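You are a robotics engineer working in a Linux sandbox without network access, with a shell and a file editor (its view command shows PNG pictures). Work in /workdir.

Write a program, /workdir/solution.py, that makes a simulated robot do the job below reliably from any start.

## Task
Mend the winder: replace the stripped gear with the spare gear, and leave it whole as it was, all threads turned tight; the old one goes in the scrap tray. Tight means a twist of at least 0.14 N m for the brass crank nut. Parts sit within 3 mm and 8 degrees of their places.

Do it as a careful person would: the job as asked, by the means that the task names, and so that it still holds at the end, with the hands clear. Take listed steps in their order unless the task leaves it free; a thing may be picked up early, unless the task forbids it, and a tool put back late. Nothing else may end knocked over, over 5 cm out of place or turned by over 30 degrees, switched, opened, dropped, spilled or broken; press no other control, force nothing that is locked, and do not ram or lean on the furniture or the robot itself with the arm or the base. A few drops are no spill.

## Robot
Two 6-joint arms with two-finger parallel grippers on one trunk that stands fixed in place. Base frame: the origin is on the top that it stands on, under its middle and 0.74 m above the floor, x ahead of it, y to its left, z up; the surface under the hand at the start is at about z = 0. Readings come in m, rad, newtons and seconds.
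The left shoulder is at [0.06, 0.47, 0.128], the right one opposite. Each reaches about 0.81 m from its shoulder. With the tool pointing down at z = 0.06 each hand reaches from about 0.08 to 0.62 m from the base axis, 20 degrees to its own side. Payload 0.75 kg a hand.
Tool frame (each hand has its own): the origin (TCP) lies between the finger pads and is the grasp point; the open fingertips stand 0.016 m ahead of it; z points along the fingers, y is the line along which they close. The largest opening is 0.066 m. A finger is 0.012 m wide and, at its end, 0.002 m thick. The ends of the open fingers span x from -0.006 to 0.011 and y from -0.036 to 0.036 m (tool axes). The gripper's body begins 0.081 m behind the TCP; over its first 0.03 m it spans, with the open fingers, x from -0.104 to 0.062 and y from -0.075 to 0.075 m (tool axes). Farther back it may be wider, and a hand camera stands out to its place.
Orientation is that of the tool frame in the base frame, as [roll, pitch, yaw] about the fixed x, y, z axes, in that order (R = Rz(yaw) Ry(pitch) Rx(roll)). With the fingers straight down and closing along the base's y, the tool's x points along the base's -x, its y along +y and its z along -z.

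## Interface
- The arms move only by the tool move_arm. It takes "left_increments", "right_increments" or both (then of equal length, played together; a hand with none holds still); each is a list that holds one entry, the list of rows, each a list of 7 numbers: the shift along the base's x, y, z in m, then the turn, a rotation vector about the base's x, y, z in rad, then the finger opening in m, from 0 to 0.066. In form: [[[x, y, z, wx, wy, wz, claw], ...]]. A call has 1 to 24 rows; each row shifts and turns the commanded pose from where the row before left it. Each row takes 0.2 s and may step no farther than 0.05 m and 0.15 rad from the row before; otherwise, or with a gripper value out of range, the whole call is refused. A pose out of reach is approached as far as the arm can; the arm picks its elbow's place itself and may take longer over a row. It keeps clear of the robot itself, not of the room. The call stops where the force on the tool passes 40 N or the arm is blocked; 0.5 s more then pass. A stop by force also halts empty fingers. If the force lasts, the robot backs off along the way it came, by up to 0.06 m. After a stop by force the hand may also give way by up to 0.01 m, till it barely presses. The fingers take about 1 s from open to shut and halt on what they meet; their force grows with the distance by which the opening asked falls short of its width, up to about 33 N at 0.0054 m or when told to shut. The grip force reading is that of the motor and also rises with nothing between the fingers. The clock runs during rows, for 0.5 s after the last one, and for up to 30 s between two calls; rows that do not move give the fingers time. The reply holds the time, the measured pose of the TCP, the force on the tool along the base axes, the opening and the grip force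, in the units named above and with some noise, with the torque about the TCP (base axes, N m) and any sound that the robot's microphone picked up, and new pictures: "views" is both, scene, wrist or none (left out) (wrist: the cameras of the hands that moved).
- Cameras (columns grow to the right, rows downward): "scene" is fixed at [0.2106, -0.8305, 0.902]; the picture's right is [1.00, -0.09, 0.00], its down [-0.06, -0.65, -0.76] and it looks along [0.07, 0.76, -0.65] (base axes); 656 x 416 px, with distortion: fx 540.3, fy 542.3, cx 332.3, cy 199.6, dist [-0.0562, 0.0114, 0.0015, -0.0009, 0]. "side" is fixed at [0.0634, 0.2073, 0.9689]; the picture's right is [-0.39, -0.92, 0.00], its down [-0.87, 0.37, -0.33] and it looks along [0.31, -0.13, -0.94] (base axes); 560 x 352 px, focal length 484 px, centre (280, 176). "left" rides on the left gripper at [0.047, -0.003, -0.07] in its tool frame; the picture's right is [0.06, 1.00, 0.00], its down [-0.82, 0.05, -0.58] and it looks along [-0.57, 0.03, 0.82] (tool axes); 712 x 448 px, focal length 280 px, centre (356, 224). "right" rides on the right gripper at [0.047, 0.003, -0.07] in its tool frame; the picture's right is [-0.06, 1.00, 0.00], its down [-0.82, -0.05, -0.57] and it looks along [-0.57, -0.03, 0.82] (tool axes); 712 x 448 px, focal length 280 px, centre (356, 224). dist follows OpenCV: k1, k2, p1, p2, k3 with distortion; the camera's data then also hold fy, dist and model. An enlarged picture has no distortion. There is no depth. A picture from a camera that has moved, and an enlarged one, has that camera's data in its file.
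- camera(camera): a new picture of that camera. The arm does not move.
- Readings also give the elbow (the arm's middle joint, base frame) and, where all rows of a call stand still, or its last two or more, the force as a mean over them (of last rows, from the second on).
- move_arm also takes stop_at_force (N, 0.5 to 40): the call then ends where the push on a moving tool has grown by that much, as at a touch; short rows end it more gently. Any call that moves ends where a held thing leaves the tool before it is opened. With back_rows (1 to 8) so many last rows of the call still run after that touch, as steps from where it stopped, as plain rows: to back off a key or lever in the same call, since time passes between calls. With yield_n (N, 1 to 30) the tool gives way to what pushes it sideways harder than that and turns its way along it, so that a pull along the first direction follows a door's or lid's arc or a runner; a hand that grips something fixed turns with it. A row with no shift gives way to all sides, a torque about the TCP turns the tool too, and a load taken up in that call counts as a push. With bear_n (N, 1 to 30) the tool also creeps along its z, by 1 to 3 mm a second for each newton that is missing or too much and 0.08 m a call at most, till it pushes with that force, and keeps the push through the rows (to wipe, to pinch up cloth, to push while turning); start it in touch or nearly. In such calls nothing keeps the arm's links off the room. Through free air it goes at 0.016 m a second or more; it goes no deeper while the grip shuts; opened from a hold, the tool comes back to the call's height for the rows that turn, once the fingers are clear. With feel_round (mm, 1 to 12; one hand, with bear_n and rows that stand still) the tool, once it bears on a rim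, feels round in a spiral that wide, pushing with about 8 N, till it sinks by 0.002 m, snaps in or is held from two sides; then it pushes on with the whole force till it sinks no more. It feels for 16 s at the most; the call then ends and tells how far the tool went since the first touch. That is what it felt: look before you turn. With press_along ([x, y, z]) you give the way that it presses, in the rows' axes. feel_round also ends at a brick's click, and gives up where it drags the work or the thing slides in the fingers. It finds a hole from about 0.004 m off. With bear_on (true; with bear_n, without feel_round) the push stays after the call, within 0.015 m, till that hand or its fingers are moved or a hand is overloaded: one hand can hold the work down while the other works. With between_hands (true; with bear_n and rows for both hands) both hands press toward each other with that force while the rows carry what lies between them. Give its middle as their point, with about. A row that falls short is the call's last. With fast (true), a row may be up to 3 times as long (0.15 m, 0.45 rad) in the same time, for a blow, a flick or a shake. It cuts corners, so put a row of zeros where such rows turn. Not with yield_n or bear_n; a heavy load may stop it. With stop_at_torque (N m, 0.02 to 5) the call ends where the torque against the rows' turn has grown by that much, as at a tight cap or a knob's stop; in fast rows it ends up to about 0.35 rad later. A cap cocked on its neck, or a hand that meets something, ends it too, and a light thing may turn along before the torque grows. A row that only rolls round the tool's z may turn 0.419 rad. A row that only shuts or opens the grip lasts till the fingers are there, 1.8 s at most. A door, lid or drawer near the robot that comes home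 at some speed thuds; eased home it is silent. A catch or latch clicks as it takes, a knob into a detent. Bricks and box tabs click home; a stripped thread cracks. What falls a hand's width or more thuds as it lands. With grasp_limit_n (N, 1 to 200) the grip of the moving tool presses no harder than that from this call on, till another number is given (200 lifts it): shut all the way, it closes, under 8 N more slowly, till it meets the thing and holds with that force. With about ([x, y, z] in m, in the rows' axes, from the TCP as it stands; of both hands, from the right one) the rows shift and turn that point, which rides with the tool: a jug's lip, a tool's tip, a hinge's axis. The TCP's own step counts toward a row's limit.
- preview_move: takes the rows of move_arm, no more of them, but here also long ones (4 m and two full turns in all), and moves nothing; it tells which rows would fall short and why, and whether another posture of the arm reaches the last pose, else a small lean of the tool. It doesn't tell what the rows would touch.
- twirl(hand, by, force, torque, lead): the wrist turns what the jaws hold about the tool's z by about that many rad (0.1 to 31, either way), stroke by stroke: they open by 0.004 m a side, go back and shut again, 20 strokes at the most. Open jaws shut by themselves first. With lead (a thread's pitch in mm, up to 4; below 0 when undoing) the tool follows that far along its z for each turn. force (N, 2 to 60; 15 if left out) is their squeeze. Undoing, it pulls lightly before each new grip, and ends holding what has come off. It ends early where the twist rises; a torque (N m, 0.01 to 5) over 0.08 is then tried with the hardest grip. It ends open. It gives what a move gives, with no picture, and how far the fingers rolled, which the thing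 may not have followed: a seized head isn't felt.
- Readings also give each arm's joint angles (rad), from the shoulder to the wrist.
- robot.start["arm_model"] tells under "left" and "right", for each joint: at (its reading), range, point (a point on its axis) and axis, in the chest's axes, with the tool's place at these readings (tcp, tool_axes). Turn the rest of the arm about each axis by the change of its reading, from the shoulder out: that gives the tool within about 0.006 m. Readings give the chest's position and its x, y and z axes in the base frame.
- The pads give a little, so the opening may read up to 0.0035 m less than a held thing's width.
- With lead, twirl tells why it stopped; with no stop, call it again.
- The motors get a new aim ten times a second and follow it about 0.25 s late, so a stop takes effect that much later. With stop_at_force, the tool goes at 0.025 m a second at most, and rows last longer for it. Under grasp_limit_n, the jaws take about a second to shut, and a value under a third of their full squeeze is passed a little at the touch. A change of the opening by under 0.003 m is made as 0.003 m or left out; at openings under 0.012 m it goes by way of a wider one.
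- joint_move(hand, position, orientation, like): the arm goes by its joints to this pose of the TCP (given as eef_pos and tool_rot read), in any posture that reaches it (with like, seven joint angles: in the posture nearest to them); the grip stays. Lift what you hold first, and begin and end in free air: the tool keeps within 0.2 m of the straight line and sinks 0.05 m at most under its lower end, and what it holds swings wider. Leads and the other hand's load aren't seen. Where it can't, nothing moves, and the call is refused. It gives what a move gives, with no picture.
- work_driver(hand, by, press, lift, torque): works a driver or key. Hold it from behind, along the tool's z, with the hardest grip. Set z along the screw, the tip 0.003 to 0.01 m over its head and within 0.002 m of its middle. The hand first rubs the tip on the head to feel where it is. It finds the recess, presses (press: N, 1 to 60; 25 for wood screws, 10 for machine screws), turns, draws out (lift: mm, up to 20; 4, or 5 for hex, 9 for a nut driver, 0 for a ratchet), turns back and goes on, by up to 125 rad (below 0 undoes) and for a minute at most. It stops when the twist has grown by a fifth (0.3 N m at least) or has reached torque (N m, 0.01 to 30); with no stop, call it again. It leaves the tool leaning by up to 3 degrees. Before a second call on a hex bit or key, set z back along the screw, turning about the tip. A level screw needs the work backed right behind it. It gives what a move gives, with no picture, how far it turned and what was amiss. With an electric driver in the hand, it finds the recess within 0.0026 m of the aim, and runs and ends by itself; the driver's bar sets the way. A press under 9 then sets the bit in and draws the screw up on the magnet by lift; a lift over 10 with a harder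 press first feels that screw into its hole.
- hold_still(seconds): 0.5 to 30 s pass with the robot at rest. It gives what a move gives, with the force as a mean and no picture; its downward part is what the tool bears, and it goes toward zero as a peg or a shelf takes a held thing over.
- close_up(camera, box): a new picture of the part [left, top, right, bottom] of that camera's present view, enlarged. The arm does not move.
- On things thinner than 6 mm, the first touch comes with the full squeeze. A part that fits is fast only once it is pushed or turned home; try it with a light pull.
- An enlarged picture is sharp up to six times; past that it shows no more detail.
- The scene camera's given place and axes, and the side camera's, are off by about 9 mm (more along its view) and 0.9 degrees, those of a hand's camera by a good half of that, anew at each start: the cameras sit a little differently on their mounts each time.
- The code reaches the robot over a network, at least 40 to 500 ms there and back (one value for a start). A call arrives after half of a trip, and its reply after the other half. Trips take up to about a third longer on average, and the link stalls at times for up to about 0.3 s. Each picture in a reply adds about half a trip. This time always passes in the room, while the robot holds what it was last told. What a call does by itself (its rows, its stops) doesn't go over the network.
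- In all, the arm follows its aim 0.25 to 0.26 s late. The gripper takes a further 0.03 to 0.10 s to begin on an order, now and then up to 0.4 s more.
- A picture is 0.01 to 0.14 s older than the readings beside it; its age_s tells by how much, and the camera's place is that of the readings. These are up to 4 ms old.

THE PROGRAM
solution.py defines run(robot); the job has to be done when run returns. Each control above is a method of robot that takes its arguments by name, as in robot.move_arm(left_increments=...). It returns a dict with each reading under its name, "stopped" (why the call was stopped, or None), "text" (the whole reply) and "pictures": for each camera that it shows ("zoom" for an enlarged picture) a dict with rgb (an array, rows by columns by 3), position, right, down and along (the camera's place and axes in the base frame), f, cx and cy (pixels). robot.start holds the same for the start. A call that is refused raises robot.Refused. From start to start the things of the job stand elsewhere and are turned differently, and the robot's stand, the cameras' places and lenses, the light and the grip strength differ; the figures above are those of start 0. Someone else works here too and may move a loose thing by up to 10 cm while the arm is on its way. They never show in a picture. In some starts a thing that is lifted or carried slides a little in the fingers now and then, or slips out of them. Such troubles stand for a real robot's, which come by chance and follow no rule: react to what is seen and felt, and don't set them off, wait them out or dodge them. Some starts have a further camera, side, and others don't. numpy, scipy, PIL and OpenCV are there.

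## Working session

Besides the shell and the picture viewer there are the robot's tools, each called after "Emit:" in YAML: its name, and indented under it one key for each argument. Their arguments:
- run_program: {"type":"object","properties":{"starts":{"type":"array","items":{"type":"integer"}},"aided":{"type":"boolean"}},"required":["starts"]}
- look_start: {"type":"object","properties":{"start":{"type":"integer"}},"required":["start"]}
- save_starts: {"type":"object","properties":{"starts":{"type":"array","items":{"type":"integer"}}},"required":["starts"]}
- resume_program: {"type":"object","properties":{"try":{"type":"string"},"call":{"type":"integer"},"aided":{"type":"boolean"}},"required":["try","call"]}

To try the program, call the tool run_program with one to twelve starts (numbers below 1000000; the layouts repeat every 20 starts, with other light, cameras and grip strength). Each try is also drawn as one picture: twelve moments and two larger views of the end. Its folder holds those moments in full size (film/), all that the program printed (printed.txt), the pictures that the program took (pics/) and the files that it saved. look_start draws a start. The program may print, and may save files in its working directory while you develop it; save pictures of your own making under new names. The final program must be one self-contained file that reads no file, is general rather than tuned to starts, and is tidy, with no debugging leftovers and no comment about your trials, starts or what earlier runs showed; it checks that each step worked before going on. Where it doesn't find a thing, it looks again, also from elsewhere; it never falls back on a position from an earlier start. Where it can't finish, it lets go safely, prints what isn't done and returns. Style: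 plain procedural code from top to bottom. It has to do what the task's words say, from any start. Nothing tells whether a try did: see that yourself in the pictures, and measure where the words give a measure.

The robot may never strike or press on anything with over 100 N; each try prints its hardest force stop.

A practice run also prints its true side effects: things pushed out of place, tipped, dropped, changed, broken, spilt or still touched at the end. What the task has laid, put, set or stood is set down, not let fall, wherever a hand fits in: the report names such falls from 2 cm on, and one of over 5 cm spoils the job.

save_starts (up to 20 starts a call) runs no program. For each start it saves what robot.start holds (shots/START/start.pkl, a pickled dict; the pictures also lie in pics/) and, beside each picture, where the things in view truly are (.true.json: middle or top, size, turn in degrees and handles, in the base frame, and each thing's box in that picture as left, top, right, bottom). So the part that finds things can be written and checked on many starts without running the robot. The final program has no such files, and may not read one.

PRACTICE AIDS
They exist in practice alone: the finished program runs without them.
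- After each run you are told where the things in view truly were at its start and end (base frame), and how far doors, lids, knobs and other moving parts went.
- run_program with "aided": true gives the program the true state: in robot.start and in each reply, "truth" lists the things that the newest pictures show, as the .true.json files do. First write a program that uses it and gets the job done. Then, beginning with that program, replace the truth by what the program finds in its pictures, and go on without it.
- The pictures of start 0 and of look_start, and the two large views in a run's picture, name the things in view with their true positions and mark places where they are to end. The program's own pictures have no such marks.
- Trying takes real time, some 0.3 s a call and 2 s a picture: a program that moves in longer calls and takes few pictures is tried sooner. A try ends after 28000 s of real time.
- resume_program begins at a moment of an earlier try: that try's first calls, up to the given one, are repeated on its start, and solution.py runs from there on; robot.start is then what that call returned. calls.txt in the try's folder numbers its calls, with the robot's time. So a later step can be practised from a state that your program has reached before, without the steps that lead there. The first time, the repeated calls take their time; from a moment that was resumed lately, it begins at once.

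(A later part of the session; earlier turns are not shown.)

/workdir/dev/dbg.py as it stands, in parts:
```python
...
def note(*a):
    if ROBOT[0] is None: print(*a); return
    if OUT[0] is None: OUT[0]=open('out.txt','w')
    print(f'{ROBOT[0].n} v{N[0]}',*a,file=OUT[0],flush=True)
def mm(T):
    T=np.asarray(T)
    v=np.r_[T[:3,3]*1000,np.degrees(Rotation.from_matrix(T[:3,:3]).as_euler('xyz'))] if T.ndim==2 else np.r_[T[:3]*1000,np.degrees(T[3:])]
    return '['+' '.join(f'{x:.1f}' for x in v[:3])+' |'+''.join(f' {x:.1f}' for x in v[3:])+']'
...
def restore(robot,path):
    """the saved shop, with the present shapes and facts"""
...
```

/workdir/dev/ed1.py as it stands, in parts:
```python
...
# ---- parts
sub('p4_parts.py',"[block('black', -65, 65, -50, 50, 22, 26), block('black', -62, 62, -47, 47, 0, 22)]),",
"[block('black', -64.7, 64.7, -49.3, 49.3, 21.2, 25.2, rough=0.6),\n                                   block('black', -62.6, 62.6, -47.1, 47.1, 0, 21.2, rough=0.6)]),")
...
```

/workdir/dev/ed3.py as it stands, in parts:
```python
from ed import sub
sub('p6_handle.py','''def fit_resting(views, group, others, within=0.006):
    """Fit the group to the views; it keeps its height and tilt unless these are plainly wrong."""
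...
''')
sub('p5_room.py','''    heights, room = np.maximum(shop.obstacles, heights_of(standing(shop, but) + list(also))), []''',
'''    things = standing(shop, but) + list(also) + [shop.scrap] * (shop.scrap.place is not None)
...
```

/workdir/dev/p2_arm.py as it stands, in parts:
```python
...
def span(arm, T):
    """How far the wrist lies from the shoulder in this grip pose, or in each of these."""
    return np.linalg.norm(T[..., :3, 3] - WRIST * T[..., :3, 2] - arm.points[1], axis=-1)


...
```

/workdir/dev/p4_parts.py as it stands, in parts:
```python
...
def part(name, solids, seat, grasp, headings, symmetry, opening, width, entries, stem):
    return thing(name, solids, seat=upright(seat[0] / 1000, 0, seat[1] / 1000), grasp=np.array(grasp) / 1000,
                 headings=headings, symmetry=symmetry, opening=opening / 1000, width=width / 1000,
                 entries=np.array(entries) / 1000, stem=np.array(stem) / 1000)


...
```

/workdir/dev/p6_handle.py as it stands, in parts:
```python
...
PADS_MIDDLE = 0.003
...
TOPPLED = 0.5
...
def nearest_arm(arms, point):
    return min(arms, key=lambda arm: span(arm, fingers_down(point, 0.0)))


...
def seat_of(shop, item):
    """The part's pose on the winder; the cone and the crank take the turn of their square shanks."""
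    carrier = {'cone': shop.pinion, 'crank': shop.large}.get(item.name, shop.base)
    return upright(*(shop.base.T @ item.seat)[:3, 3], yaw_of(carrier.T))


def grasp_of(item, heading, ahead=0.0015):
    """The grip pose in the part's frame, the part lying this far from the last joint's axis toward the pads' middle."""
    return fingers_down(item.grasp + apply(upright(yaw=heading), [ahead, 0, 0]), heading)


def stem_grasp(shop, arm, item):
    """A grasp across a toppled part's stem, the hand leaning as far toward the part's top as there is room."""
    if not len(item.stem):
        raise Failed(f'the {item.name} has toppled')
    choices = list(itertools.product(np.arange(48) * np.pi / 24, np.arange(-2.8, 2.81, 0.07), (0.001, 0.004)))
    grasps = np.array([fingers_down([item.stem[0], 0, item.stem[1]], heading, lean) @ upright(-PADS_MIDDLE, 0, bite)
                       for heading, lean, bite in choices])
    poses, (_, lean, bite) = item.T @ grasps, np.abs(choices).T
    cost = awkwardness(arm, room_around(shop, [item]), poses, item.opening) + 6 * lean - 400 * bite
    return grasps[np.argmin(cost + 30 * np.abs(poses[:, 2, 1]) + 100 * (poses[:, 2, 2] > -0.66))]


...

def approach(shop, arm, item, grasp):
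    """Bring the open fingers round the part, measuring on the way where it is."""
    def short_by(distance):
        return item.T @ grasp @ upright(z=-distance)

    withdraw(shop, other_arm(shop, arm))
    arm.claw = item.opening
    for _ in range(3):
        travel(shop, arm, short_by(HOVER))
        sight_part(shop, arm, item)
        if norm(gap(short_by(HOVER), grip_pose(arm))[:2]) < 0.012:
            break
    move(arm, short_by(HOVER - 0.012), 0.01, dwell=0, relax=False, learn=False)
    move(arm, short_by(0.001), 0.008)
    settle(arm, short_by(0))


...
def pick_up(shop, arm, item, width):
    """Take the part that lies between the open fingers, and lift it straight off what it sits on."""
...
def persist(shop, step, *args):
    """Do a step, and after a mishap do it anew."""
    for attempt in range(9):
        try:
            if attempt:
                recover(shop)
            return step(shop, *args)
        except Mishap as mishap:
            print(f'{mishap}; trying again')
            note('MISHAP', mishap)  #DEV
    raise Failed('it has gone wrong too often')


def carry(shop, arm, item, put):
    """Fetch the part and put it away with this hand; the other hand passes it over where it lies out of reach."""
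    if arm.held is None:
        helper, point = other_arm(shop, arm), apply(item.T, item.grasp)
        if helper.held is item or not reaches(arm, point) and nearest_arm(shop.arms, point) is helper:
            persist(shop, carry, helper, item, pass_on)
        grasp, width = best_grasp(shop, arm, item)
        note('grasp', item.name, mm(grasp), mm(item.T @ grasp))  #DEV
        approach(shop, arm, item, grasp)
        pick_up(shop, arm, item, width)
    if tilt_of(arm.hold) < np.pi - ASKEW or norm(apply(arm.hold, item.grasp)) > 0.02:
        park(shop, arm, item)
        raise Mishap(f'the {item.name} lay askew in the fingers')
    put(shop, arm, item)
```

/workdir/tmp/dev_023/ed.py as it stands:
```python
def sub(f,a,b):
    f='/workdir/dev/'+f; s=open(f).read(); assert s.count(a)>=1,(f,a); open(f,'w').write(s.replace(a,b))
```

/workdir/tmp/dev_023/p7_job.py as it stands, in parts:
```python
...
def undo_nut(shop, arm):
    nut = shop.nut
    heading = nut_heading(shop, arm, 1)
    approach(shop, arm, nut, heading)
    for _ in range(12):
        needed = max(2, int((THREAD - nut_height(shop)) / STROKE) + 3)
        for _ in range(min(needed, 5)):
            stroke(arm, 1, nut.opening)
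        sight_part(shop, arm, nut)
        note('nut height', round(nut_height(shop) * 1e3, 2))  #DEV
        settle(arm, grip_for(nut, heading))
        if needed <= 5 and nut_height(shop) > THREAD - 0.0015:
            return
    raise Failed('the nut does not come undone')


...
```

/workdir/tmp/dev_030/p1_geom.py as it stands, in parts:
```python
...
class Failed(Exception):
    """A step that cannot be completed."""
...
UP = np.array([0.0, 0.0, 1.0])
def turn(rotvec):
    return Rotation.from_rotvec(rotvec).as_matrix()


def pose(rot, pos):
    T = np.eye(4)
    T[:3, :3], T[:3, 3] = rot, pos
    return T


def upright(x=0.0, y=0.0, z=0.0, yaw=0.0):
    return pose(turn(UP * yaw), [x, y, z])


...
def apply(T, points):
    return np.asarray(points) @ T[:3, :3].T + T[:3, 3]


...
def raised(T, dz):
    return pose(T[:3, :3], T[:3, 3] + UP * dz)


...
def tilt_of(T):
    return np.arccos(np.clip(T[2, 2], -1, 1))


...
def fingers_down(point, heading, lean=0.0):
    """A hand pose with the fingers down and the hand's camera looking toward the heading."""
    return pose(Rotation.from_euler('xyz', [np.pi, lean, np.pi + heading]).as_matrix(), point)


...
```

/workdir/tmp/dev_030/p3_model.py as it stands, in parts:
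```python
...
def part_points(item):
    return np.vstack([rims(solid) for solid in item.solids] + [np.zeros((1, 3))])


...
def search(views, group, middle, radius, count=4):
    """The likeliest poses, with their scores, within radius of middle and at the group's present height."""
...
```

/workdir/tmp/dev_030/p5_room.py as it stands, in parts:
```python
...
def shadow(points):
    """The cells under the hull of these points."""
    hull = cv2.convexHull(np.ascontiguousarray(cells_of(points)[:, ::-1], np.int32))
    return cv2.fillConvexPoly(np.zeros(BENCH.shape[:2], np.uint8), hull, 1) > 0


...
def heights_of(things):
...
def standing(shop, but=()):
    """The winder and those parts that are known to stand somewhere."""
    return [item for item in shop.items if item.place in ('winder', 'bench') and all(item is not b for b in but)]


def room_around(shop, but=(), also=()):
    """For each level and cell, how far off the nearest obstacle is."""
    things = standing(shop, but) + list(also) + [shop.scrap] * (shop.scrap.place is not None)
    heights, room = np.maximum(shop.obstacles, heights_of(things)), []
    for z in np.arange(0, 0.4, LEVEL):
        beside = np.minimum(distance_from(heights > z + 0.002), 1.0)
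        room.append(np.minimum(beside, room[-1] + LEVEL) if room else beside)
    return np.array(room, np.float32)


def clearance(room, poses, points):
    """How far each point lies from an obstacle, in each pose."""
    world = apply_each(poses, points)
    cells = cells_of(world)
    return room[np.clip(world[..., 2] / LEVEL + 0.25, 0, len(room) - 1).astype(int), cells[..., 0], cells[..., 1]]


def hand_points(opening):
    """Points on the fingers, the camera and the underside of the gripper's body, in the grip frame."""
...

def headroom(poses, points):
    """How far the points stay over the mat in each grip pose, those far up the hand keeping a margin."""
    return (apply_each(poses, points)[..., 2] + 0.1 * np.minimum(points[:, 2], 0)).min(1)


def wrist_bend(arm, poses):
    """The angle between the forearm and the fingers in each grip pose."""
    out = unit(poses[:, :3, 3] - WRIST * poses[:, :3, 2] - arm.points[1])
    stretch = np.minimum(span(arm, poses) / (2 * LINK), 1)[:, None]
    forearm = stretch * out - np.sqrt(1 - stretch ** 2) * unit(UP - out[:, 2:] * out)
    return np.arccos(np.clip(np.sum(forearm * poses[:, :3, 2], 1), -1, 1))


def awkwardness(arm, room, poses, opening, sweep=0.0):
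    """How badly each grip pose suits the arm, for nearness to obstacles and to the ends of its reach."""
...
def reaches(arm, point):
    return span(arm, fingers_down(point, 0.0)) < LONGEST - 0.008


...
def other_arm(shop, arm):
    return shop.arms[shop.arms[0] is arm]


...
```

```bash
cd /workdir/dev; cat p3_model.py; cat ed.py; cat rec.py
```

```text
from p2_arm import *
#---8<---

# ---------------------------------------------------------------- fitting shapes to pictures
# A thing is a list of solids (blocks and drums, in millimetres) with a pose. A solid's edges are sought by
# their change of 'colour', by 'any' change where it is shiny, or not at all; rough is the size of its teeth.

COLOURS = {'mat': (95, 150, 115), 'wood': (215, 195, 160), 'red': (195, 55, 50), 'white': (225, 220, 210),
           'black': (50, 47, 47), 'brass': (190, 145, 35), 'hole': (45, 35, 25), 'steel': (150, 148, 145),
           'felt': (150, 142, 145), 'blue': (160, 185, 215), 'amber': (220, 165, 85), 'shade': (110, 100, 90)}


def block(colour, x0, x1, y0, y1, z0, z1, edges='colour', rough=0.0):
    return Record(round=False, colour=colour, edges=edges, rough=rough / 1000,
                  size=np.array([x0, x1, y0, y1, z0, z1]) / 1000)


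def drum(colour, x, y, r0, r1, z0, z1, edges='colour', rough=0.0):
    return Record(round=True, colour=colour, edges=edges, rough=rough / 1000,
                  size=np.array([x, y, r0, r1, z0, z1]) / 1000)


def footprint(solid, spacing):
    """Points round a solid's lower rim, in their order."""
    if solid.round:
        x, y, r0, r1, z0, _ = solid.size
        a = np.linspace(0, 2 * np.pi, max(8, int(7 * r0 / spacing)), endpoint=False)
        return np.column_stack([x + max(r0, r1) * np.cos(a), y + max(r0, r1) * np.sin(a), 0 * a + z0])
    x0, x1, y0, y1, z0, _ = solid.size
    corners = np.array([[x1, y1, z0], [x0, y1, z0], [x0, y0, z0], [x1, y0, z0]])
    return np.vstack([np.linspace(a, b, int(norm(b - a) / spacing) + 1, endpoint=False)
                      for a, b in zip(corners, np.roll(corners, -1, 0))])


def rims(solid, spacing=0.012):
    low = footprint(solid, spacing)
    return np.vstack([low, low + UP * (solid.size[5] - solid.size[4])])


def part_points(item):
    return np.vstack([rims(solid) for solid in item.solids] + [np.zeros((1, 3))])


def bounds(item):
    """The thing's middle in its own frame, and how far it reaches from there."""
    points = part_points(item)
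    middle = (points.min(0) + points.max(0)) / 2
    return middle, np.linalg.norm(points - middle, axis=1).max()


def palette_of(things):
    return np.array([COLOURS[solid.colour] for item in things for solid in item.solids] + [COLOURS['mat']], float)


def shift_group(group, T):
    """Give the first thing this pose, and take the others along."""
    change = T @ np.linalg.inv(group[0].T)
    for item in group:
        item.T = change @ item.T


def distance_to(solid, eye, d):
    """How far along each ray the solid begins, in its own frame."""
    with np.errstate(divide='ignore', invalid='ignore'):
        if not solid.round:
            ends = (solid.size.reshape(3, 2).T[:, None] - eye) / d
            near, far = ends.min(0).max(1), ends.max(0).min(1)
            return np.where((near < far) & (near > 0), near, np.inf)
        x, y, r0, r1, z0, z1 = solid.size
        o, taper = eye[:2] - [x, y], (r1 - r0) / (z1 - z0)
        r, dr = r0 + taper * (eye[2] - z0), taper * d[:, 2]
        a, b = np.sum(d[:, :2] ** 2, 1) - dr ** 2, d[:, :2] @ o - r * dr
        wall = (-b - np.sqrt(b * b - a * (o @ o - r * r))) / a
        height = eye[2] + wall * d[:, 2]
        best = np.where((height > z0) & (height < z1) & (wall > 0), wall, np.inf)
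        for z, radius in ((z0, r0), (z1, r1)):
            t = (z - eye[2]) / d[:, 2]
            on_lid = (np.linalg.norm(o + t[:, None] * d[:, :2], axis=1) < radius) & (t > 0)
            best = np.where(on_lid, np.minimum(best, t), best)
        return best


def cast(view, things, pixels):
    """For each pixel, the number of the solid that shows there (the last number is the mat), and its depth."""
    d, depths = rays(view, pixels), []
    for item in things:
        camera = inv(item.T) @ view.T
        depths += [distance_to(solid, camera[:3, 3], d @ camera[:3, :3].T) for solid in item.solids]
    depths = np.array(depths + [np.full(len(d), 99.0)])
    return depths.argmin(0), depths.min(0)


def outline_of(solid, eye, spacing):
    """Points along a solid's edges, with the edges' directions."""
    points, tangents, lines = [], [], []
    if solid.round:
        x, y, r0, r1, z0, z1 = solid.size
        for r, z in ((r0, z0), (r1, z1))[int(z1 - z0 < 2e-4):]:
            count = max(12, int(2 * np.pi * r / spacing))
            a = np.arange(count) * 2 * np.pi / count
            points.append(np.column_stack([x + r * np.cos(a), y + r * np.sin(a), 0 * a + z]))
            tangents.append(np.column_stack([-np.sin(a), np.cos(a), 0 * a]))
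        graze = (r0 + (r1 - r0) * (eye[2] - z0) / (z1 - z0)) / max(np.hypot(eye[0] - x, eye[1] - y), 1e-6)
        if abs(graze) < 0.98:
            for a in np.arctan2(eye[1] - y, eye[0] - x) + np.array([-1, 1]) * np.arccos(graze):
                lines.append([[x + r * np.cos(a), y + r * np.sin(a), z] for r, z in ((r0, z0), (r1, z1))])
    else:
        corners = np.stack(np.meshgrid(*solid.size.reshape(3, 2), indexing='ij'), -1).reshape(8, 3)
        lines = [[corners[i], corners[i + k]] for k in (1, 2, 4) for i in range(8) if not i & k]
    for a, b in np.array(lines).reshape(-1, 2, 3):
        count = int(norm(b - a) / spacing)
        points.append(a + np.outer((np.arange(count) + 1) / (count + 1), b - a))
        tangents.append(np.tile(unit(b - a), (count, 1)))
    return np.vstack(points), np.vstack(tangents)


def expected_edges(view, group, others):
    """The group's edges that should show in the view, in its first thing's frame, with the change across each."""
    things = list(group) + list(others)
    solids = [solid for item in things for solid in item.solids]
    rows, number = [], 0
    for item in group:
        eye = apply(inv(item.T), view.T[:3, 3])
        for solid in item.solids:
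            if solid.edges:
                points, tangents = outline_of(solid, eye, max(4 * norm(eye - UP * solid.size[5]) / view.f, 0.0006))
                rows.append(np.column_stack([apply(item.T, points), tangents @ item.T[:3, :3].T, [number] * len(points)]))
            number += 1
    rows = np.vstack(rows)
    pixels, normals = edge_normals(view, rows[:, :3], rows[:, 3:6])
    depth = apply(inv(view.T), rows[:, :3])[:, 2]
    keep = inside(view, pixels, 2) & (depth > 0.02) & ~behind_fingers(view, pixels)
    rows, pixels, normals, depth = rows[keep], pixels[keep], normals[keep], depth[keep]
    owner, palette = rows[:, 6].astype(int), palette_of(things)
    shown, depths = cast(view, things, np.vstack([pixels + k * normals for k in (0.3, -0.3, 2, -2)]))
    shown, depths = shown.reshape(4, -1), depths.reshape(4, -1)
    keep = ((shown[0] == owner) != (shown[1] == owner)) & (depths[:2].min(0) > depth - 0.004)
    keep &= np.all(palette[shown[:2]] == palette[shown[2:]], axis=(0, 2))
    change = palette[shown[0]] - palette[shown[1]]
    change -= 0.55 * change.mean(1, keepdims=True)
    shiny = np.array([solid.edges == 'any' for solid in solids])[owner]
    keep &= (np.linalg.norm(change, axis=1) > 30) | shiny
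    back = inv(group[0].T)
    return Record(points=apply(back, rows[keep, :3]), tangents=rows[keep, 3:6] @ back[:3, :3].T, owner=owner[keep],
                  change=unit(change[keep]), shiny=shiny[keep], rough=np.array([s.rough for s in solids])[owner[keep]])


def match_edges(view, edges, T, reach):
    """Each edge point's place and normal, how far along that the picture's edge lies, and how sure that is."""
    points = apply(T, edges.points)
    pixels, normals = edge_normals(view, points, edges.tangents @ T[:3, :3].T)
    limit = reach + edges.rough * view.f / apply(inv(view.T), points)[:, 2]
    span = int(limit.max())
    slope = slopes(view, pixels, normals, span)
    response = np.where(edges.shiny[:, None], 0.6 * np.linalg.norm(slope, axis=2), np.einsum('nkc,nc->nk', slope, edges.change))
    away = np.abs(np.linspace(-span, span, response.shape[1])) / limit[:, None]
    offset, strength = peak(response * np.exp(-0.35 * away ** 2 * (reach > 3)) * (away < 1.01), span)
    return points, normals, offset, np.clip((strength - 2) / 6, 0, 1)


RESTING = np.array([0.02, 0.02, 1e-5, 1e-5, 1e-5, 0.5])


def fit_shape(views, group, others=(), slack=RESTING, within=0.006, prior=None):
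    """Move the group till its edges lie on those in the views; gives the share of its edges that were found.

    slack is how far it may lie from the prior pose, in shifts and turns, or the covariance of these."""
    lead = group[0]
    prior = lead.T.copy() if prior is None else prior
    firm = np.linalg.inv(slack) if np.ndim(slack) == 2 else np.diag(1 / np.asarray(slack) ** 2)
    for stage, part in enumerate((1, 1, 0.7, 0.5, 0.3, 0.2, 0.1, 0.05, 0.05)):
        if stage % 2 == 0:
            expected = [expected_edges(view, group, others) for view in views]
        info, pull, found = firm.copy(), firm @ gap(prior, lead.T), [np.zeros(8)]
        for view, edges in zip(views, expected):
            if len(edges.points):
                scale = view.f / norm(view.T[:3, 3] - apply(lead.T, edges.points.mean(0)))
                reach = int(np.clip(part * within * scale, 3, 30))
                points, normals, offset, sure = match_edges(view, edges, lead.T, reach)
                sharp = max(0.35 * reach, 1.5e-4 * scale) + 2 * edges.rough * scale
                weight = sure / (1 + (offset / sharp) ** 2) ** 2 / (4 * sharp ** 2)
                J = edge_rows(view, points, normals, lead.T[:3, 3])
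                info, pull = info + J.T @ (J * weight[:, None]), pull + J.T @ (weight * offset)
                found.append(sure * (np.abs(offset) < max(1.3, 5e-4 * scale) + edges.rough * scale))
        shift_group(group, moved(lead.T, np.linalg.solve(info, pull)))
    return float(np.mean(np.concatenate(found)))


def search(views, group, middle, radius, count=4):
    """The likeliest poses, with their scores, within radius of middle and at the group's present height."""
    lead = group[0]
    turns = [0.0] if all(solid.round for solid in lead.solids) else np.arange(36) * np.pi / 18
    size = max(norm(footprint(solid, 0.01)[0, :2]) for solid in lead.solids)
    cell = float(np.clip(size / 14, 0.0015, 0.006))
    sky = Record(T=pose(np.diag([1.0, -1, -1]), lead.T[:3, 3] + 5 * UP), f=20 / (2.5 * cell), centre=np.array([500, 500]),
                 rgb=np.zeros((1000, 1000, 0)), grip=None)
    edges = expected_edges(sky, group, [])
    points = apply(lead.T, edges.points) - [*lead.T[:2, 3], 0]
    normals = np.cross(edges.tangents @ lead.T[:3, :3].T, UP) * 1.3 * cell
    usable = np.flatnonzero(edges.change.any(1) & (np.linalg.norm(normals, axis=1) > cell))
    n, pad = int(radius / cell), int(np.abs(points[:, :2]).max() * 1.5 / cell) + 4
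    steps = np.arange(-n - pad, n + pad + 1) * cell
    ground = np.stack(np.meshgrid(middle[0] + steps, middle[1] + steps, [0.0], indexing='ij'), -1)[:, :, 0]
    total, seen = np.zeros((2, len(turns), 2 * n + 1, 2 * n + 1), np.float32)
    for view in views:
        layers = {}
        for i in usable:
            key = (round(points[i, 2], 3), *edges.change[i].round(1))
            if key not in layers:
                pixels = project(view, ground + UP * key[0]).astype(np.float32)
                layer = cv2.remap(view.soft @ np.float32(key[1:]) / 30, pixels[..., 0], pixels[..., 1], cv2.INTER_LINEAR)
                layers[key] = np.where(inside(view, pixels) & ~behind_fingers(view, pixels), layer, np.float32('nan'))
            probes = np.einsum('kab,sb->ksa', turn(np.outer(turns, UP)), [points[i] + normals[i], points[i] - normals[i]])
            for k, pair in enumerate(np.rint(probes[..., :2] / cell).astype(int) + pad):
                a, b = (layers[key][u:u + 2 * n + 1, v:v + 2 * n + 1] for u, v in pair)
                step = a - b
                seen[k] += step == step
                total[k] += np.fmax(np.minimum(step, 1), -1) + (step != step)
    score, places = total / (seen + 0.7 * len(usable)), []
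    for _ in range(count):
        k, u, v = np.unravel_index(np.argmax(score), score.shape)
        T = pose(turn(UP * turns[k]) @ lead.T[:3, :3], ground[u + pad, v + pad] + UP * lead.T[2, 3])
        places.append((float(score[k, u, v]), T))
        near = np.abs(wrap(np.asarray(turns) - turns[k])) < 0.6
        score[near, max(u - 5, 0):u + 6, max(v - 5, 0):v + 6] = -1
    return places, 2 * cell


def find_shape(views, group, others, middle, radius):
    """Put the group where it fits the views best; gives the share of its edges that were found."""
    places, within = search(views, group, middle, radius)
    fits = []
    for score, T in places:
        shift_group(group, T)
        share = fit_shape(views, group, others, RESTING, within + 0.002)
        fits.append((share * score, share, group[0].T))
    _, share, T = max(fits, key=lambda fit: fit[0])
    shift_group(group, T)
    return share


# ---------------------------------------------------------------- finding a part however it lies

FREE = np.array([0.01] * 3 + [0.3] * 3)


def unlike(colours, others):
    """How far colours lie apart, light and shade counting little."""
    r, g, b = np.moveaxis(np.log((colours + 25.0) / (others + 25.0)), -1, 0)
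    return np.sqrt((r - g) ** 2 + (b - g) ** 2 + 0.018 * (r + g + b) ** 2)


def evidence(view, item, others, pixels):
    """How much better each solid's colour suits each pixel than its surroundings' does, and how deep one sees there."""
    width = min(int(2.5 * bounds(item)[1] * view.f / view.T[2, 3]), 120)
    seen, around = sample(view.soft, pixels), sample(cv2.medianBlur(view.rgb, 2 * width + 1), pixels)
    shown, depth = cast(view, others, pixels)
    plain = np.minimum(np.minimum(unlike(seen, around), unlike(seen, palette_of(others)[shown])), 0.4 * ~is_mat(seen))
    own = unlike(seen, palette_of([item])[:-1, None])
    clear = (depth + 0.025) * (inside(view, pixels) & ~behind_fingers(view, pixels))
    return np.maximum((plain - own) / (plain + own + 0.05), -0.3), clear


def likely_places(views, item, others, points, chances):
    """Those of a grid of points where the views agree best that something has the part's colours."""
    total, count, size = 0, 2, bounds(item)[1]
    for view in views:
        rows, columns = np.mgrid[:view.rgb.shape[0]:2, :view.rgb.shape[1]:2]
        votes, clear = evidence(view, item, others, np.column_stack([columns.ravel(), rows.ravel()]))
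        votes, pixels = np.maximum(votes[0], 0.4 * votes.max(0)), project(view, points)
        i = np.ravel_multi_index(np.rint(pixels.T[::-1] / 2).astype(int), rows.shape, 'clip').T
        shown = inside(view, pixels) & (apply(inv(view.T), points)[..., 2] < clear[i])
        total, count = total + shown * votes[i], count + shown
    score, places = chances * gaussian_filter(np.maximum(total / count, 0), min(size / 0.015, 3), mode='constant'), []
    for _ in range(3):
        places.append(points.reshape(-1, 3)[np.argmax(score)])
        note('  place', (places[-1] * 1e3).round(), score.max().round(3))  #DEV
        score[np.linalg.norm(points[..., :2] - places[-1][:2], axis=-1) < 1.5 * size] = 0
    return places


def likely_poses(views, item, others, place):
    """Poses near the place in which the part covers the most pixels of its colours, the best first."""
    def tried(T):
        item.T, score = T @ upright(*-middle), 0
        for view, pixels, votes, clear in patches:
            shown, depth = cast(view, [item], pixels)
            score += votes[shown % len(votes), np.arange(len(shown))] @ (depth < np.minimum(clear, 9))
        return Record(T=T, score=score + 1e4 * min(apply(item.T, points)[:, 2].min(), 0))

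    (middle, size), points, patches, chance = bounds(item), part_points(item), [], np.random.default_rng(0)
    for view in views:
        half = view.f * (size + 0.015) / norm(place - view.T[:3, 3])
        pixels = project(view, place) + half * (np.mgrid[:30, :30].reshape(2, -1).T / 14.5 - 1)
        patches.append((view, pixels, *evidence(view, item, others, pixels)))
    trials = [tried(pose(rot, place + chance.normal(size=3) * size / 6)) for rot in Rotation.random(800, 0).as_matrix()]
    for count, stride in ((50, 1.0), (20, 0.8), (12, 0.5), (8, 0.25)):
        trials = sorted(trials, key=lambda trial: -trial.score)[:count]
        for i in list(range(count)) * 40:
            step = chance.normal(size=6) * stride * np.repeat([size / 6, 0.3], 3) * (chance.random(6) < 0.6)
            trials[i] = max(trials[i], tried(moved(trials[i].T, step)), key=lambda trial: trial.score)
    note('  poses', [(round(t.score), mm(t.T)) for t in sorted(trials, key=lambda trial: -trial.score)[:3]])  #DEV
    return [trial.T @ upright(*-middle) for trial in trials]


def best_fit(views, item, others, poses, slack, within, floor=0.0):
    """Fit the part from each of these poses and keep the best fit, favouring those that rest on the floor."""
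    fits = []
    for item.T in poses:
        share = fit_shape(views, [item], others, slack, within)
        aloft = apply(item.T, part_points(item))[:, 2].min() - floor
        fits.append((share - np.interp(aloft, [-0.004, -0.0015, 0.0015, 0.004], [0.5, 0, 0, 0.15]), share, item.T))
    note('  fits', [(round(r, 2), round(s, 2), mm(T)) for r, s, T in sorted(fits, key=lambda fit: -fit[0])[:3]])  #DEV
    _, share, item.T = max(fits, key=lambda fit: fit[0])
    return share
def sub(f,a,b):
    f='/workdir/dev/'+f; s=open(f).read(); assert s.count(a)>=1,(f,a); open(f,'w').write(s.replace(a,b))
import pickle, numpy as np, os, dbg
class Rec:
    """wraps robot; logs every call and reply (without rgb) to log.pkl"""
    def __init__(s, robot, n=0):
        s._r=robot; s.start=robot.start; s.Refused=robot.Refused; s.n=n; s.t=robot.start.get('time_s',0)
        s._f=open('log.pkl','wb'); s._dump('start',{},robot.start); dbg.ROBOT[0]=s
    def _dump(s,name,kw,r):
        d=dict(r); s.t=r.get('time_s',s.t)
        d['pictures']={c:{k:v for k,v in p.items() if k!='rgb'} for c,p in (r.get('pictures') or {}).items()}
        pickle.dump((s.n,name,kw,d),s._f); s._f.flush()
        odd={k:v for k,v in d.items() if not k.startswith(('left','right','chest')) and k not in('text','time_s','pictures','arm_model','stops so far','wall') and v}
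        if odd and name!='start': dbg.note('ODD',odd)
    def __getattr__(s,name):
        f=getattr(s._r,name)
        def g(**kw):
            s.n+=1
            t=dbg.time.time(); r=f(**kw); r['wall']=dbg.time.time()-t; s._dump(name,kw,r); return r
        return g
def load(run):
    import glob
    out=[]
    with open(glob.glob(f'/workdir/runs/{run}*/log.pkl')[0],'rb') as f:
        while True:
            try: out.append(pickle.load(f))
            except EOFError: break
    return out
```

```bash
cd /workdir/dev; sed -n '/== fit the nut/,/== tighten/p' ../runs/031_start39/out.txt | grep -E "MISHAP|grasp|fits|set_down|hold nut|look_for|==" | cut -c1-230
```

```text
433 v103 == fit the nut sim 775 wall 1406
433 v103 grasp nut [-1.3 0.7 4.0 | 180.0 0.0 -30.0] [95.3 -152.2 4.0 | 180.0 0.0 -120.0]
444 v107 hold nut [1.5 -0.0 4.6 | -180.0 0.1 -29.9]
446 v107 MISHAP the right arm was stopped: stopped in row 6 (right hand): the held thing left the tool; the commanded pose is now the measured one
455 v110 look_for nut 0 [94.6 -153.8 91.3 | -0.2 0.1 -89.9]
464 v116   fits [(np.float64(0.99), 0.99, '[62.4 -120.8 13.6 | -179.9 1.3 -89.9]'), (np.float64(0.41), 0.41, '[58.0 -128.9 12.7 | -77.4 -16.8 -32.2]'), (np.float64(0.39), 0.39, '[57.0 -127.8 12.4 | 63.9 63.8 119.9]')]
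464 v116 grasp nut [-1.6 2.7 8.9 | -0.0 -23.6 -60.0] [59.6 -119.0 4.7 | -178.7 24.2 -29.4]
477 v120 hold nut [-1.6 -0.2 -8.7 | 19.7 12.0 61.3]
482 v122   fits [(np.float64(0.81), 0.96, '[253.5 -136.4 38.8 | -117.6 -28.0 -107.1]')]
482 v122 check_hold nut 0.97 0.96 True [-0.1 -0.1 0.5 | -0.1 -0.2 0.1]
483 v122 set_down nut [253.9 -136.2 18.9 | -116.9 -28.3 -107.0] 3.6
488 v122 MISHAP the nut lay askew in the fingers
497 v125 look_for nut 0 [254.4 -135.6 18.9 | 0.0 0.0 -106.7]
506 v131   fits [(np.float64(0.99), 0.99, '[263.4 -140.4 13.5 | -179.5 1.2 -106.7]'), (np.float64(0.46), 0.46, '[257.3 -138.9 19.5 | -176.8 61.1 157.0]'), (np.float64(0.46), 0.46, '[270.1 -138.9 12.0 | -73.7 17.4 111.9]')]
506 v131 grasp nut [-1.2 -2.9 8.9 | 0.0 -23.6 67.5] [266.7 -140.0 4.7 | 179.0 24.5 -174.6]
516 v135 hold nut [-1.2 -0.1 -8.9 | -21.5 8.9 -68.6]
523 v137   fits [(np.float64(0.81), 0.96, '[254.1 -138.3 40.2 | 115.2 -21.3 50.6]')]
523 v137 check_hold nut 0.96 0.96 True [0.1 -0.0 0.1 | 0.0 0.1 -0.0]
524 v137 set_down nut [254.0 -136.4 18.3 | 115.0 -21.1 50.5] 3.1
528 v137 MISHAP the nut lay askew in the fingers
537 v140 look_for nut 0 [254.7 -137.9 18.3 | 0.0 0.0 51.1]
546 v146   fits [(np.float64(0.99), 0.99, '[264.2 -141.8 13.6 | -180.0 -1.2 51.1]'), (np.float64(0.49), 0.49, '[257.8 -139.6 18.7 | -151.6 54.1 -169.2]'), (np.float64(0.42), 0.42, '[270.2 -138.9 13.0 | 73.8 31.2 -67.9]')]
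546 v146 grasp nut [1.6 -1.6 11.5 | -0.0 27.6 135.0] [264.1 -139.4 2.2 | -179.1 -26.7 -84.4]
556 v150 hold nut [7.2 -0.2 -8.8 | 20.7 18.8 -131.7]
563 v152   fits [(np.float64(0.76), 0.91, '[233.2 -109.5 36.1 | -105.0 -44.1 -79.2]')]
563 v152 check_hold nut 0.9 0.91 True [-0.0 0.1 0.2 | 0.1 -0.1 0.2]
564 v152 set_down nut [233.6 -110.2 17.2 | -105.0 -43.9 -78.9] 3.0
569 v152 MISHAP the nut lay askew in the fingers
577 v155 look_for nut 0 [234.7 -107.3 17.2 | 0.0 0.0 -79.1]
586 v161   fits [(np.float64(0.86), 0.86, '[230.8 -110.1 15.3 | -89.2 47.6 -90.8]'), (np.float64(0.86), 0.86, '[230.8 -110.1 15.3 | 89.4 27.4 88.3]'), (np.float64(0.85), 0.85, '[230.8 -110.1 15.3 | 72.6 88.2 71.2]')]
586 v161 grasp nut [1.2 1.2 4.5 | 180.0 -56.1 45.0] [235.3 -110.1 13.7 | -176.9 33.3 0.3]
596 v165 hold nut [-4.3 -0.2 1.5 | 133.8 -36.7 61.2]
601 v167   fits [(np.float64(0.8), 0.95, '[257.1 -139.3 21.3 | -11.5 12.8 -76.2]')]
601 v167 check_hold nut 0.95 0.95 True [0.1 0.1 -0.6 | 0.0 -0.9 0.0]
602 v167 set_down nut [258.1 -138.6 2.4 | -10.9 12.0 -75.9] 3.9
609 v167 MISHAP the nut lay askew in the fingers
618 v170 look_for nut 0 [257.4 -136.9 2.4 | 0.0 0.0 -74.0]
627 v176   fits [(np.float64(0.99), 0.99, '[259.2 -137.4 -0.6 | 1.2 1.3 -74.0]'), (np.float64(0.75), 0.84, '[259.0 -137.8 17.7 | -179.6 0.7 -74.0]'), (np.float64(0.46), 0.52, '[267.0 -140.9 10.8 | -49.3 16.4 84.4]')]
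627 v176 grasp nut [-0.0 -1.5 4.0 | 180.0 0.0 90.0] [257.5 -138.3 4.0 | -180.0 -0.0 16.0]
637 v180 hold nut [0.8 0.0 3.3 | 179.9 0.3 89.7]
643 v182   fits [(np.float64(0.78), 0.93, '[421.5 -160.5 99.0 | 3.3 0.2 22.8]'), (np.float64(0.78), 0.93, '[422.1 -162.3 97.2 | -0.6 0.1 22.8]'), (np.float64(0.78), 0.93, '[421.6 -160.9 98.5 | 2.9 0.2 22.8]')]
643 v182 check_hold nut 0.21 0.93 True [1.8 0.2 1.1 | 0.2 3.4 0.0]
649 v184   fits [(np.float64(0.79), 0.94, '[422.0 -160.0 77.2 | 1.3 0.6 23.0]')]
649 v184 check_hold nut 0.92 0.94 True [0.3 -0.1 -0.1 | -0.1 1.4 -0.0]
653 v186 == tighten the nut sim 1300 wall 2118
```

```bash
cd /workdir/dev; cp -r /workdir/dev /workdir/tmp/dev_031; sed -n 1,110p p1_geom.py
```

```text
import itertools
from types import SimpleNamespace as Record

import cv2
import numpy as np
from scipy.ndimage import gaussian_filter, map_coordinates
from scipy.spatial.transform import Rotation


class Failed(Exception):
    """A step that cannot be completed."""


class Mishap(Exception):
    """A step that went wrong and can be tried again."""


# ---------------------------------------------------------------- geometry

UP = np.array([0.0, 0.0, 1.0])


def turn(rotvec):
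    return Rotation.from_rotvec(rotvec).as_matrix()


def pose(rot, pos):
    T = np.eye(4)
    T[:3, :3], T[:3, 3] = rot, pos
    return T


def upright(x=0.0, y=0.0, z=0.0, yaw=0.0):
    return pose(turn(UP * yaw), [x, y, z])


def inv(T):
    return pose(T[:3, :3].T, -T[:3, :3].T @ T[:3, 3])


def apply(T, points):
    return np.asarray(points) @ T[:3, :3].T + T[:3, 3]


def apply_each(poses, points):
    return np.einsum('nab,mb->nma', poses[:, :3, :3], points) + poses[:, None, :3, 3]


def gap(A, B):
    """The shift and the turn that take pose B to pose A."""
    return np.r_[A[:3, 3] - B[:3, 3], Rotation.from_matrix(A[:3, :3] @ B[:3, :3].T).as_rotvec()]


def moved(T, step):
    return pose(turn(step[3:]) @ T[:3, :3], T[:3, 3] + step[:3])


def raised(T, dz):
    return pose(T[:3, :3], T[:3, 3] + UP * dz)


def yaw_of(T):
    return np.arctan2(T[1, 0], T[0, 0])


def tilt_of(T):
    return np.arccos(np.clip(T[2, 2], -1, 1))


def wrap(angle, period=2 * np.pi):
    return (angle + period / 2) % period - period / 2


def norm(v):
    return float(np.linalg.norm(v))


def unit(v):
    return v / np.maximum(np.linalg.norm(v, axis=-1, keepdims=True), 1e-12)


def fingers_down(point, heading, lean=0.0):
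    """A hand pose with the fingers down and the hand's camera looking toward the heading."""
    return pose(Rotation.from_euler('xyz', [np.pi, lean, np.pi + heading]).as_matrix(), point)


def heading_of(hand_pose):
    return np.arctan2(-hand_pose[..., 0, 1], hand_pose[..., 1, 1])


# ---------------------------------------------------------------- pictures

def given_pose(picture):
    u, _, vt = np.linalg.svd(np.column_stack([picture[k] for k in ('right', 'down', 'along')]))
    return pose(u @ vt, picture['position'])


def make_view(picture, T, opening=None, grip=None):
    """A picture without distortion, with its camera's pose and, for a hand camera, the fingers' pose in it."""
    rgb, f = np.asarray(picture['rgb']), picture['f']
    centre = np.array([picture['cx'], picture['cy']]) - 0.5
    if picture.get('dist') is not None:
        lens = np.array([[f, 0, centre[0]], [0, picture.get('fy', f), centre[1]], [0, 0, 1]])
        ideal = np.array([[f, 0, centre[0]], [0, f, centre[1]], [0, 0, 1]])
        rgb = cv2.undistort(rgb, lens, np.asarray(picture['dist'], float), None, ideal)
    return Record(rgb=rgb, soft=cv2.GaussianBlur(rgb.astype(np.float32), (0, 0), 0.8), f=f, centre=centre,
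                  T=T, opening=opening, grip=grip, exact=False)


def project(view, points):
```

```bash
cd /workdir/dev; cat > /workdir/tmp/e8a.py <<'E'
from ed import sub
s=open('p6_handle.py').read()
a=s.index('def stem_grasp('); b=s.index('def approach(')
s=s[:a]+'''def stem_grasps(item):
    """Grasps across the part's stem from all sides, and their costs: the hand should point from its top and bite deep."""
    headings, leans, bites = np.arange(48) * np.pi / 24, np.arange(-2.8, 2.81, 0.07), np.array([-0.002, 0.001, 0.004])
    turns = np.array([upright(item.stem[0], 0, item.stem[1], heading) for heading in headings])
    hands = np.array([fingers_down(np.zeros(3), 0.0, lean) @ upright(-PADS_MIDDLE, 0, bite) for lean in leans for bite in bites])
    grasps = (turns[:, None] @ hands).reshape(-1, 4, 4)
    costs = np.tile(np.subtract.outer(6 * np.abs(leans), 400 * bites).ravel(), len(turns))
    ups = (item.T @ grasps)[:, 2]
    usable = (ups[:, 2] < -0.66) & (np.abs(ups[:, 1]) < 0.5)
    return grasps[usable], (5 + costs + 30 * np.abs(ups[:, 1]))[usable]


def best_grasp(shop, arm, item):
    """The grasp that suits the part where it lies and, if it fits in one turn only, on its seat.

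    A part that has toppled or is hemmed in is taken by its stem, and a grasp that has failed is shunned."""
    room, grasps = room_around(shop, [item]), np.array([grasp_of(item, heading) for heading in item.headings])
    costs = awkwardness(arm, room, seat_of(shop, item) @ grasps, item.opening) * (item.symmetry > np.pi)
    costs += 1000 * (tilt_of(item.T) > TOPPLED) - costs.min()
    if item.place == 'bench':
        if len(item.stem):
            grasps, costs = map(np.concatenate, zip((grasps, costs), stem_grasps(item)))
        costs += 10 * collisions(room_around(shop, [item], lowest=0.03), item.T @ grasps, item.opening)
        for failed in item.failed:
            apart = (item.T @ grasps - failed)[:, :3] / [0.6, 0.6, 0.6, 0.01]
            costs += 6 * np.exp(-np.sum(apart ** 2, (1, 2)))
    costs += awkwardness(arm, room, item.T @ grasps, item.opening)
    best = np.argmin(costs)
    return Record(T=grasps[best], cost=costs[best], width=item.width if best < len(item.headings) else item.stem[2])


def taker_of(shop, arm, item):
    """The hand to pick the part up: this one, unless the other one gets at it much better."""
    point = apply(item.T, item.grasp)
    able = [hand for hand in shop.arms if reaches(hand, point)] or [nearest_arm(shop.arms, point)]
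    return min(able, key=lambda hand: best_grasp(shop, hand, item).cost + 8 * (hand is not arm))


'''+s[b:]
open('p6_handle.py','w').write(s)
sub('p6_handle.py','''        helper, point = other_arm(shop, arm), apply(item.T, item.grasp)
        if helper.held is item or not reaches(arm, point) and nearest_arm(shop.arms, point) is helper:
            persist(shop, carry, helper, item, pass_on)
        grasp, width = best_grasp(shop, arm, item)
        note('grasp', item.name, mm(grasp), mm(item.T @ grasp))  #DEV
        approach(shop, arm, item, grasp)
        pick_up(shop, arm, item, width)
''','''        helper = other_arm(shop, arm)
        if helper.held is item or taker_of(shop, arm, item) is helper:
            persist(shop, carry, helper, item, pass_on)
        grasp = best_grasp(shop, arm, item)
        note('grasp', arm.name, item.name, round(grasp.cost, 1), mm(grasp.T), mm(item.T @ grasp.T))  #DEV
        if grasp.cost > 1000:
            raise Failed(f'the {item.name} has toppled')
        item.failed.append(item.T @ grasp.T)
        approach(shop, arm, item, grasp.T)
        pick_up(shop, arm, item, grasp.width)
        item.failed.clear()
''')
sub('p6_handle.py','range(9):\n        try:','range(12):\n        try:')
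sub('p4_parts.py','stem=np.array(stem) / 1000)','stem=np.array(stem) / 1000, failed=[])')
sub('p5_room.py','''def room_around(shop, but=(), also=()):
    """For each level and cell, how far off the nearest obstacle is."""''','''def room_around(shop, but=(), also=(), lowest=0.0):
    """For each level and cell, how far off the nearest obstacle is; unknown things count from the lowest height on."""''')
sub('p5_room.py','np.maximum(shop.obstacles, heights_of(things)), []','np.maximum(shop.obstacles * (shop.obstacles > lowest), heights_of(things)), []')
sub('p5_room.py','''def headroom(''','''def collisions(room, poses, opening):
    """For each grip pose, whether the fingertips would touch something, plus whether the rest of the hand would."""
    points = hand_points(opening)
    touching, tips = clearance(room, poses, points) < 0.003, points[:, 2] > -0.03
    return np.sum([touching[:, tips].any(1), touching[:, ~tips].any(1)], 0)


def headroom(''')
E
PYTHONPATH=. python3 /workdir/tmp/e8a.py
cat > an31.py <<'E'
# nominal grasps unchanged? and feasibility for dropped parts
from p7_job import *
import glob,pickle,sys,time,re
from dbg import restore
def cps(run): return sorted(glob.glob(f'/workdir/runs/{run}/s[0-9]*.pkl'),key=lambda f:int(re.search(r's(\d+)\.pkl',f).group(1)))
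if __name__=='__main__':
  for run in sorted(glob.glob('/workdir/runs/03[01]_*')):
    run=run.split('/')[-1]; out=[]
    for f in cps(run):
        shop,name=restore(None,f); arm=nearest_arm(shop.arms,shop.base.T[:3,3])
        item={'take the crank off':shop.crank,'take the cone off':shop.cone,'take the cover off':shop.cover,'put the stripped gear in the scrap tray':shop.old,'fit the spare gear':shop.spare,'fit the cover':shop.cover,'fit the cone':shop.cone,'fit the crank':shop.crank,'fit the nut':shop.nut}.get(name)
        if item is None: continue
        if item is shop.old and not reaches(arm,shop.scrap.T[:3,3]): arm=other_arm(shop,arm)
        t=taker_of(shop,arm,item); g=best_grasp(shop,t,item)
        out.append(f"{item.name[:3]}:{t.name[0]}{g.cost:.1f}"+('S' if g.width!=item.width or tilt_of(g.T)<3.1 or abs(g.T[2,3]-item.grasp[2])>1e-4 else ''))
    print(run,' '.join(out),flush=True)
E
time python3 an31.py
```

```text
030_start20 cra:l2.5 con:l0.1 cov:l2.4 str:l2.4 spa:r6.0 cov:l0.1 con:l0.0 cra:l0.5 nut:l0.1
030_start22 cra:l2.5 con:l0.1 cov:l2.3 str:l2.4 spa:r6.0 cov:l0.1 con:l0.0 cra:l0.1 nut:l0.0
030_start24 cra:l2.6 con:l0.1 cov:l2.3 str:l2.5 spa:r6.0 cov:l0.1 con:l0.0 cra:l0.0 nut:l0.0
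030_start25 cra:l2.5 con:l0.1 cov:l2.4 str:l2.4 spa:r6.0 cov:l0.1 con:l0.0 cra:l0.2
030_start26 cra:l2.4 con:l0.1 cov:l2.3 str:l2.5 spa:r6.1 cov:l0.1 con:l0.0 cra:l0.0 nut:l0.0
030_start27 cra:r2.4 con:r0.1 cov:r2.4 str:r2.8 spa:r6.0 cov:r0.1 con:r0.0 cra:r0.3 nut:r0.3
030_start29 cra:l2.6 con:l0.1 cov:l2.4 str:l2.4 spa:r6.0 cov:l0.1 con:l0.0 cra:l0.1 nut:l0.3
030_start31 cra:l2.4 con:l0.1 cov:l2.3 str:l2.4 spa:r5.9 cov:l0.1 con:l0.0 cra:l0.2 nut:l0.4
030_start32 cra:l2.5 con:l0.1 cov:l2.3 str:l2.4 spa:r6.0 cov:l0.1 con:l0.0 cra:l0.2 nut:l0.3
030_start33 cra:l2.4 con:l0.1 cov:l2.3 str:l2.4 spa:r6.0 cov:l0.1 con:l0.0 cra:l0.3 nut:l0.3
031_start21 cra:l2.5 con:l0.1 cov:l2.3 str:l2.4 spa:r6.0 cov:l0.1 con:l0.0 cra:l0.4 nut:l0.2
031_start23 cra:l2.4 con:l0.1 cov:l1.9 str:l2.4 spa:r5.8 cov:l0.1 con:l0.0 cra:l0.1 nut:l0.2
031_start28 cra:l2.3 con:l0.1 cov:l2.3 str:l2.4 spa:l6.7 cov:l0.1 con:l0.0 cra:l0.1 nut:l0.2
031_start30 cra:r2.1 con:r0.1 cov:r2.4 str:r2.8 spa:r5.9 cov:r0.1 con:r0.0 cra:r0.1 nut:r0.2
031_start34 cra:l2.5 con:l0.1 cov:l2.3 str:l2.4 spa:l6.5 cov:l0.1 con:l0.0 cra:l0.2 nut:l0.2
031_start35 cra:r2.4 con:r0.1 cov:r2.3 str:r2.7 spa:r5.9 cov:r0.1 con:r0.0 cra:r0.1 nut:r0.2
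031_start36 
031_start37 cra:l2.4 con:l0.1 cov:l2.4 str:l2.4 spa:r5.9 cov:l0.1 con:l0.0 cra:l0.4 nut:l0.4
031_start38 cra:l2.5 con:l0.1 cov:l2.3 str:l2.4 spa:r6.0 cov:l0.1 con:l0.0 cra:l0.2 nut:l0.2
031_start39 cra:r2.4 con:r0.0 cov:r1.9 str:r2.5 spa:r6.0 cov:r0.1 con:r0.0 cra:r0.4 nut:r0.1
031_start45 cra:l2.5 con:l0.1 cov:l2.3 str:l2.4 spa:r5.9 cov:l0.1 con:l0.0 cra:l0.2 nut:l0.4
real	0m46.821s
user	0m44.265s
sys	0m2.288s
```

```bash
cd /workdir/dev; cat > an32.py <<'E'
from an31 import *
rng=np.random.default_rng(1)
import collections
res=collections.defaultdict(list)
def rest(item,rot,xy,floor):
    T=pose(rot,[*xy,0]); T[2,3]=floor-apply(T,part_points(item))[:,2].min(); return T
for run in ['031_start21','031_start23','031_start28','031_start30','031_start34','031_start35','031_start37','031_start38']:
    for f in cps(run):
        shop,name=restore(None,f); arm=nearest_arm(shop.arms,shop.base.T[:3,3])
        item={'take the crank off':shop.nut,'take the cone off':shop.crank,'take the cover off':shop.cone,'fit the spare gear':shop.old}.get(name)
        if item is None: continue
        item.place='bench'; H=heights_of(standing(shop,[item])); n=0
        while n<6:
            xy=apply(shop.base.T,[rng.uniform(-.14,.14),rng.uniform(-.1,.1),0])[:2]
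            kind=rng.choice({'nut':['up','flip','side'],'crank':['up','side'],'cone':['side'],'stripped gear':['up','flip']}[item.name])
            rot=turn(UP*rng.uniform(0,6.3))@turn([{'up':0,'flip':np.pi,'side':np.pi/2 if item is not shop.cone else 1.83}[kind],0,0])
            T=rest(item,rot,xy,0); sh=shadow(apply(T,part_points(item))); hs=H[sh]
            if hs.max()-hs.min()>0.003 or hs.max()>0.04 or shop.obstacles[sh].max()>0: continue
            item.T=raised(T,hs.max()); n+=1
            t=taker_of(shop,arm,item); g=best_grasp(shop,t,item); P=(item.T@g.T)[None]
            c=collisions(room_around(shop,[item],lowest=0.03),P,item.opening)[0]
            res[item.name,str(kind),'top' if hs.max()>0 else 'mat'].append((c,g.cost,np.degrees(np.pi-tilt_of(P[0])),t is not arm,wrist_bend(t,P)[0],span(t,P[0])))
for k,v in sorted(res.items()):
    v=np.array(v,float); print(k,len(v),'collide',int((v[:,0]>0).sum()),'cost',np.percentile(v[:,1],[50,100]).round(1),'lean',np.percentile(v[:,2],[0,50,100]).round(),'other',int(v[:,3].sum()),'bend',v[:,4].min().round(2),v[:,4].max().round(2),'span',v[:,5].max().round(3))
E
time python3 an32.py
```

```text
('cone', 'side', 'mat') 48 collide 0 cost [12.3 19.2] lean [ 1. 31. 45.] other 3 bend 0.61 1.99 span 0.61
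('crank', 'side', 'mat') 21 collide 0 cost [11.2 15. ] lean [ 6. 42. 46.] other 1 bend 0.65 1.82 span 0.568
('crank', 'up', 'mat') 27 collide 0 cost [3.8 8.1] lean [ 0.  0. 24.] other 0 bend 0.82 1.75 span 0.619
('nut', 'flip', 'mat') 16 collide 0 cost [19.9 21.4] lean [40. 48. 48.] other 0 bend 0.68 1.96 span 0.56
('nut', 'side', 'mat') 15 collide 0 cost [12.4 26. ] lean [ 2. 30. 46.] other 1 bend 0.67 1.93 span 0.605
('nut', 'side', 'top') 1 collide 1 cost [41.8 41.8] lean [38. 38. 38.] other 0 bend 1.72 1.72 span 0.482
('nut', 'up', 'mat') 15 collide 0 cost [ 2.8 10.3] lean [ 0.  0. 24.] other 1 bend 0.79 1.77 span 0.603
('nut', 'up', 'top') 1 collide 0 cost [3.9 3.9] lean [0. 0. 0.] other 0 bend 1.3 1.3 span 0.528
('stripped gear', 'flip', 'mat') 23 collide 0 cost [20.2 23.5] lean [20. 40. 48.] other 1 bend 0.71 1.93 span 0.567
('stripped gear', 'flip', 'top') 3 collide 0 cost [20.1 20.8] lean [48. 48. 48.] other 0 bend 0.77 1.67 span 0.569
('stripped gear', 'up', 'mat') 13 collide 0 cost [3.3 7.6] lean [0. 0. 8.] other 2 bend 0.81 1.43 span 0.579
('stripped gear', 'up', 'top') 9 collide 0 cost [3.  4.1] lean [0. 0. 0.] other 0 bend 0.89 1.09 span 0.46
real	1m14.814s
user	1m11.924s
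sys	0m2.755s
```

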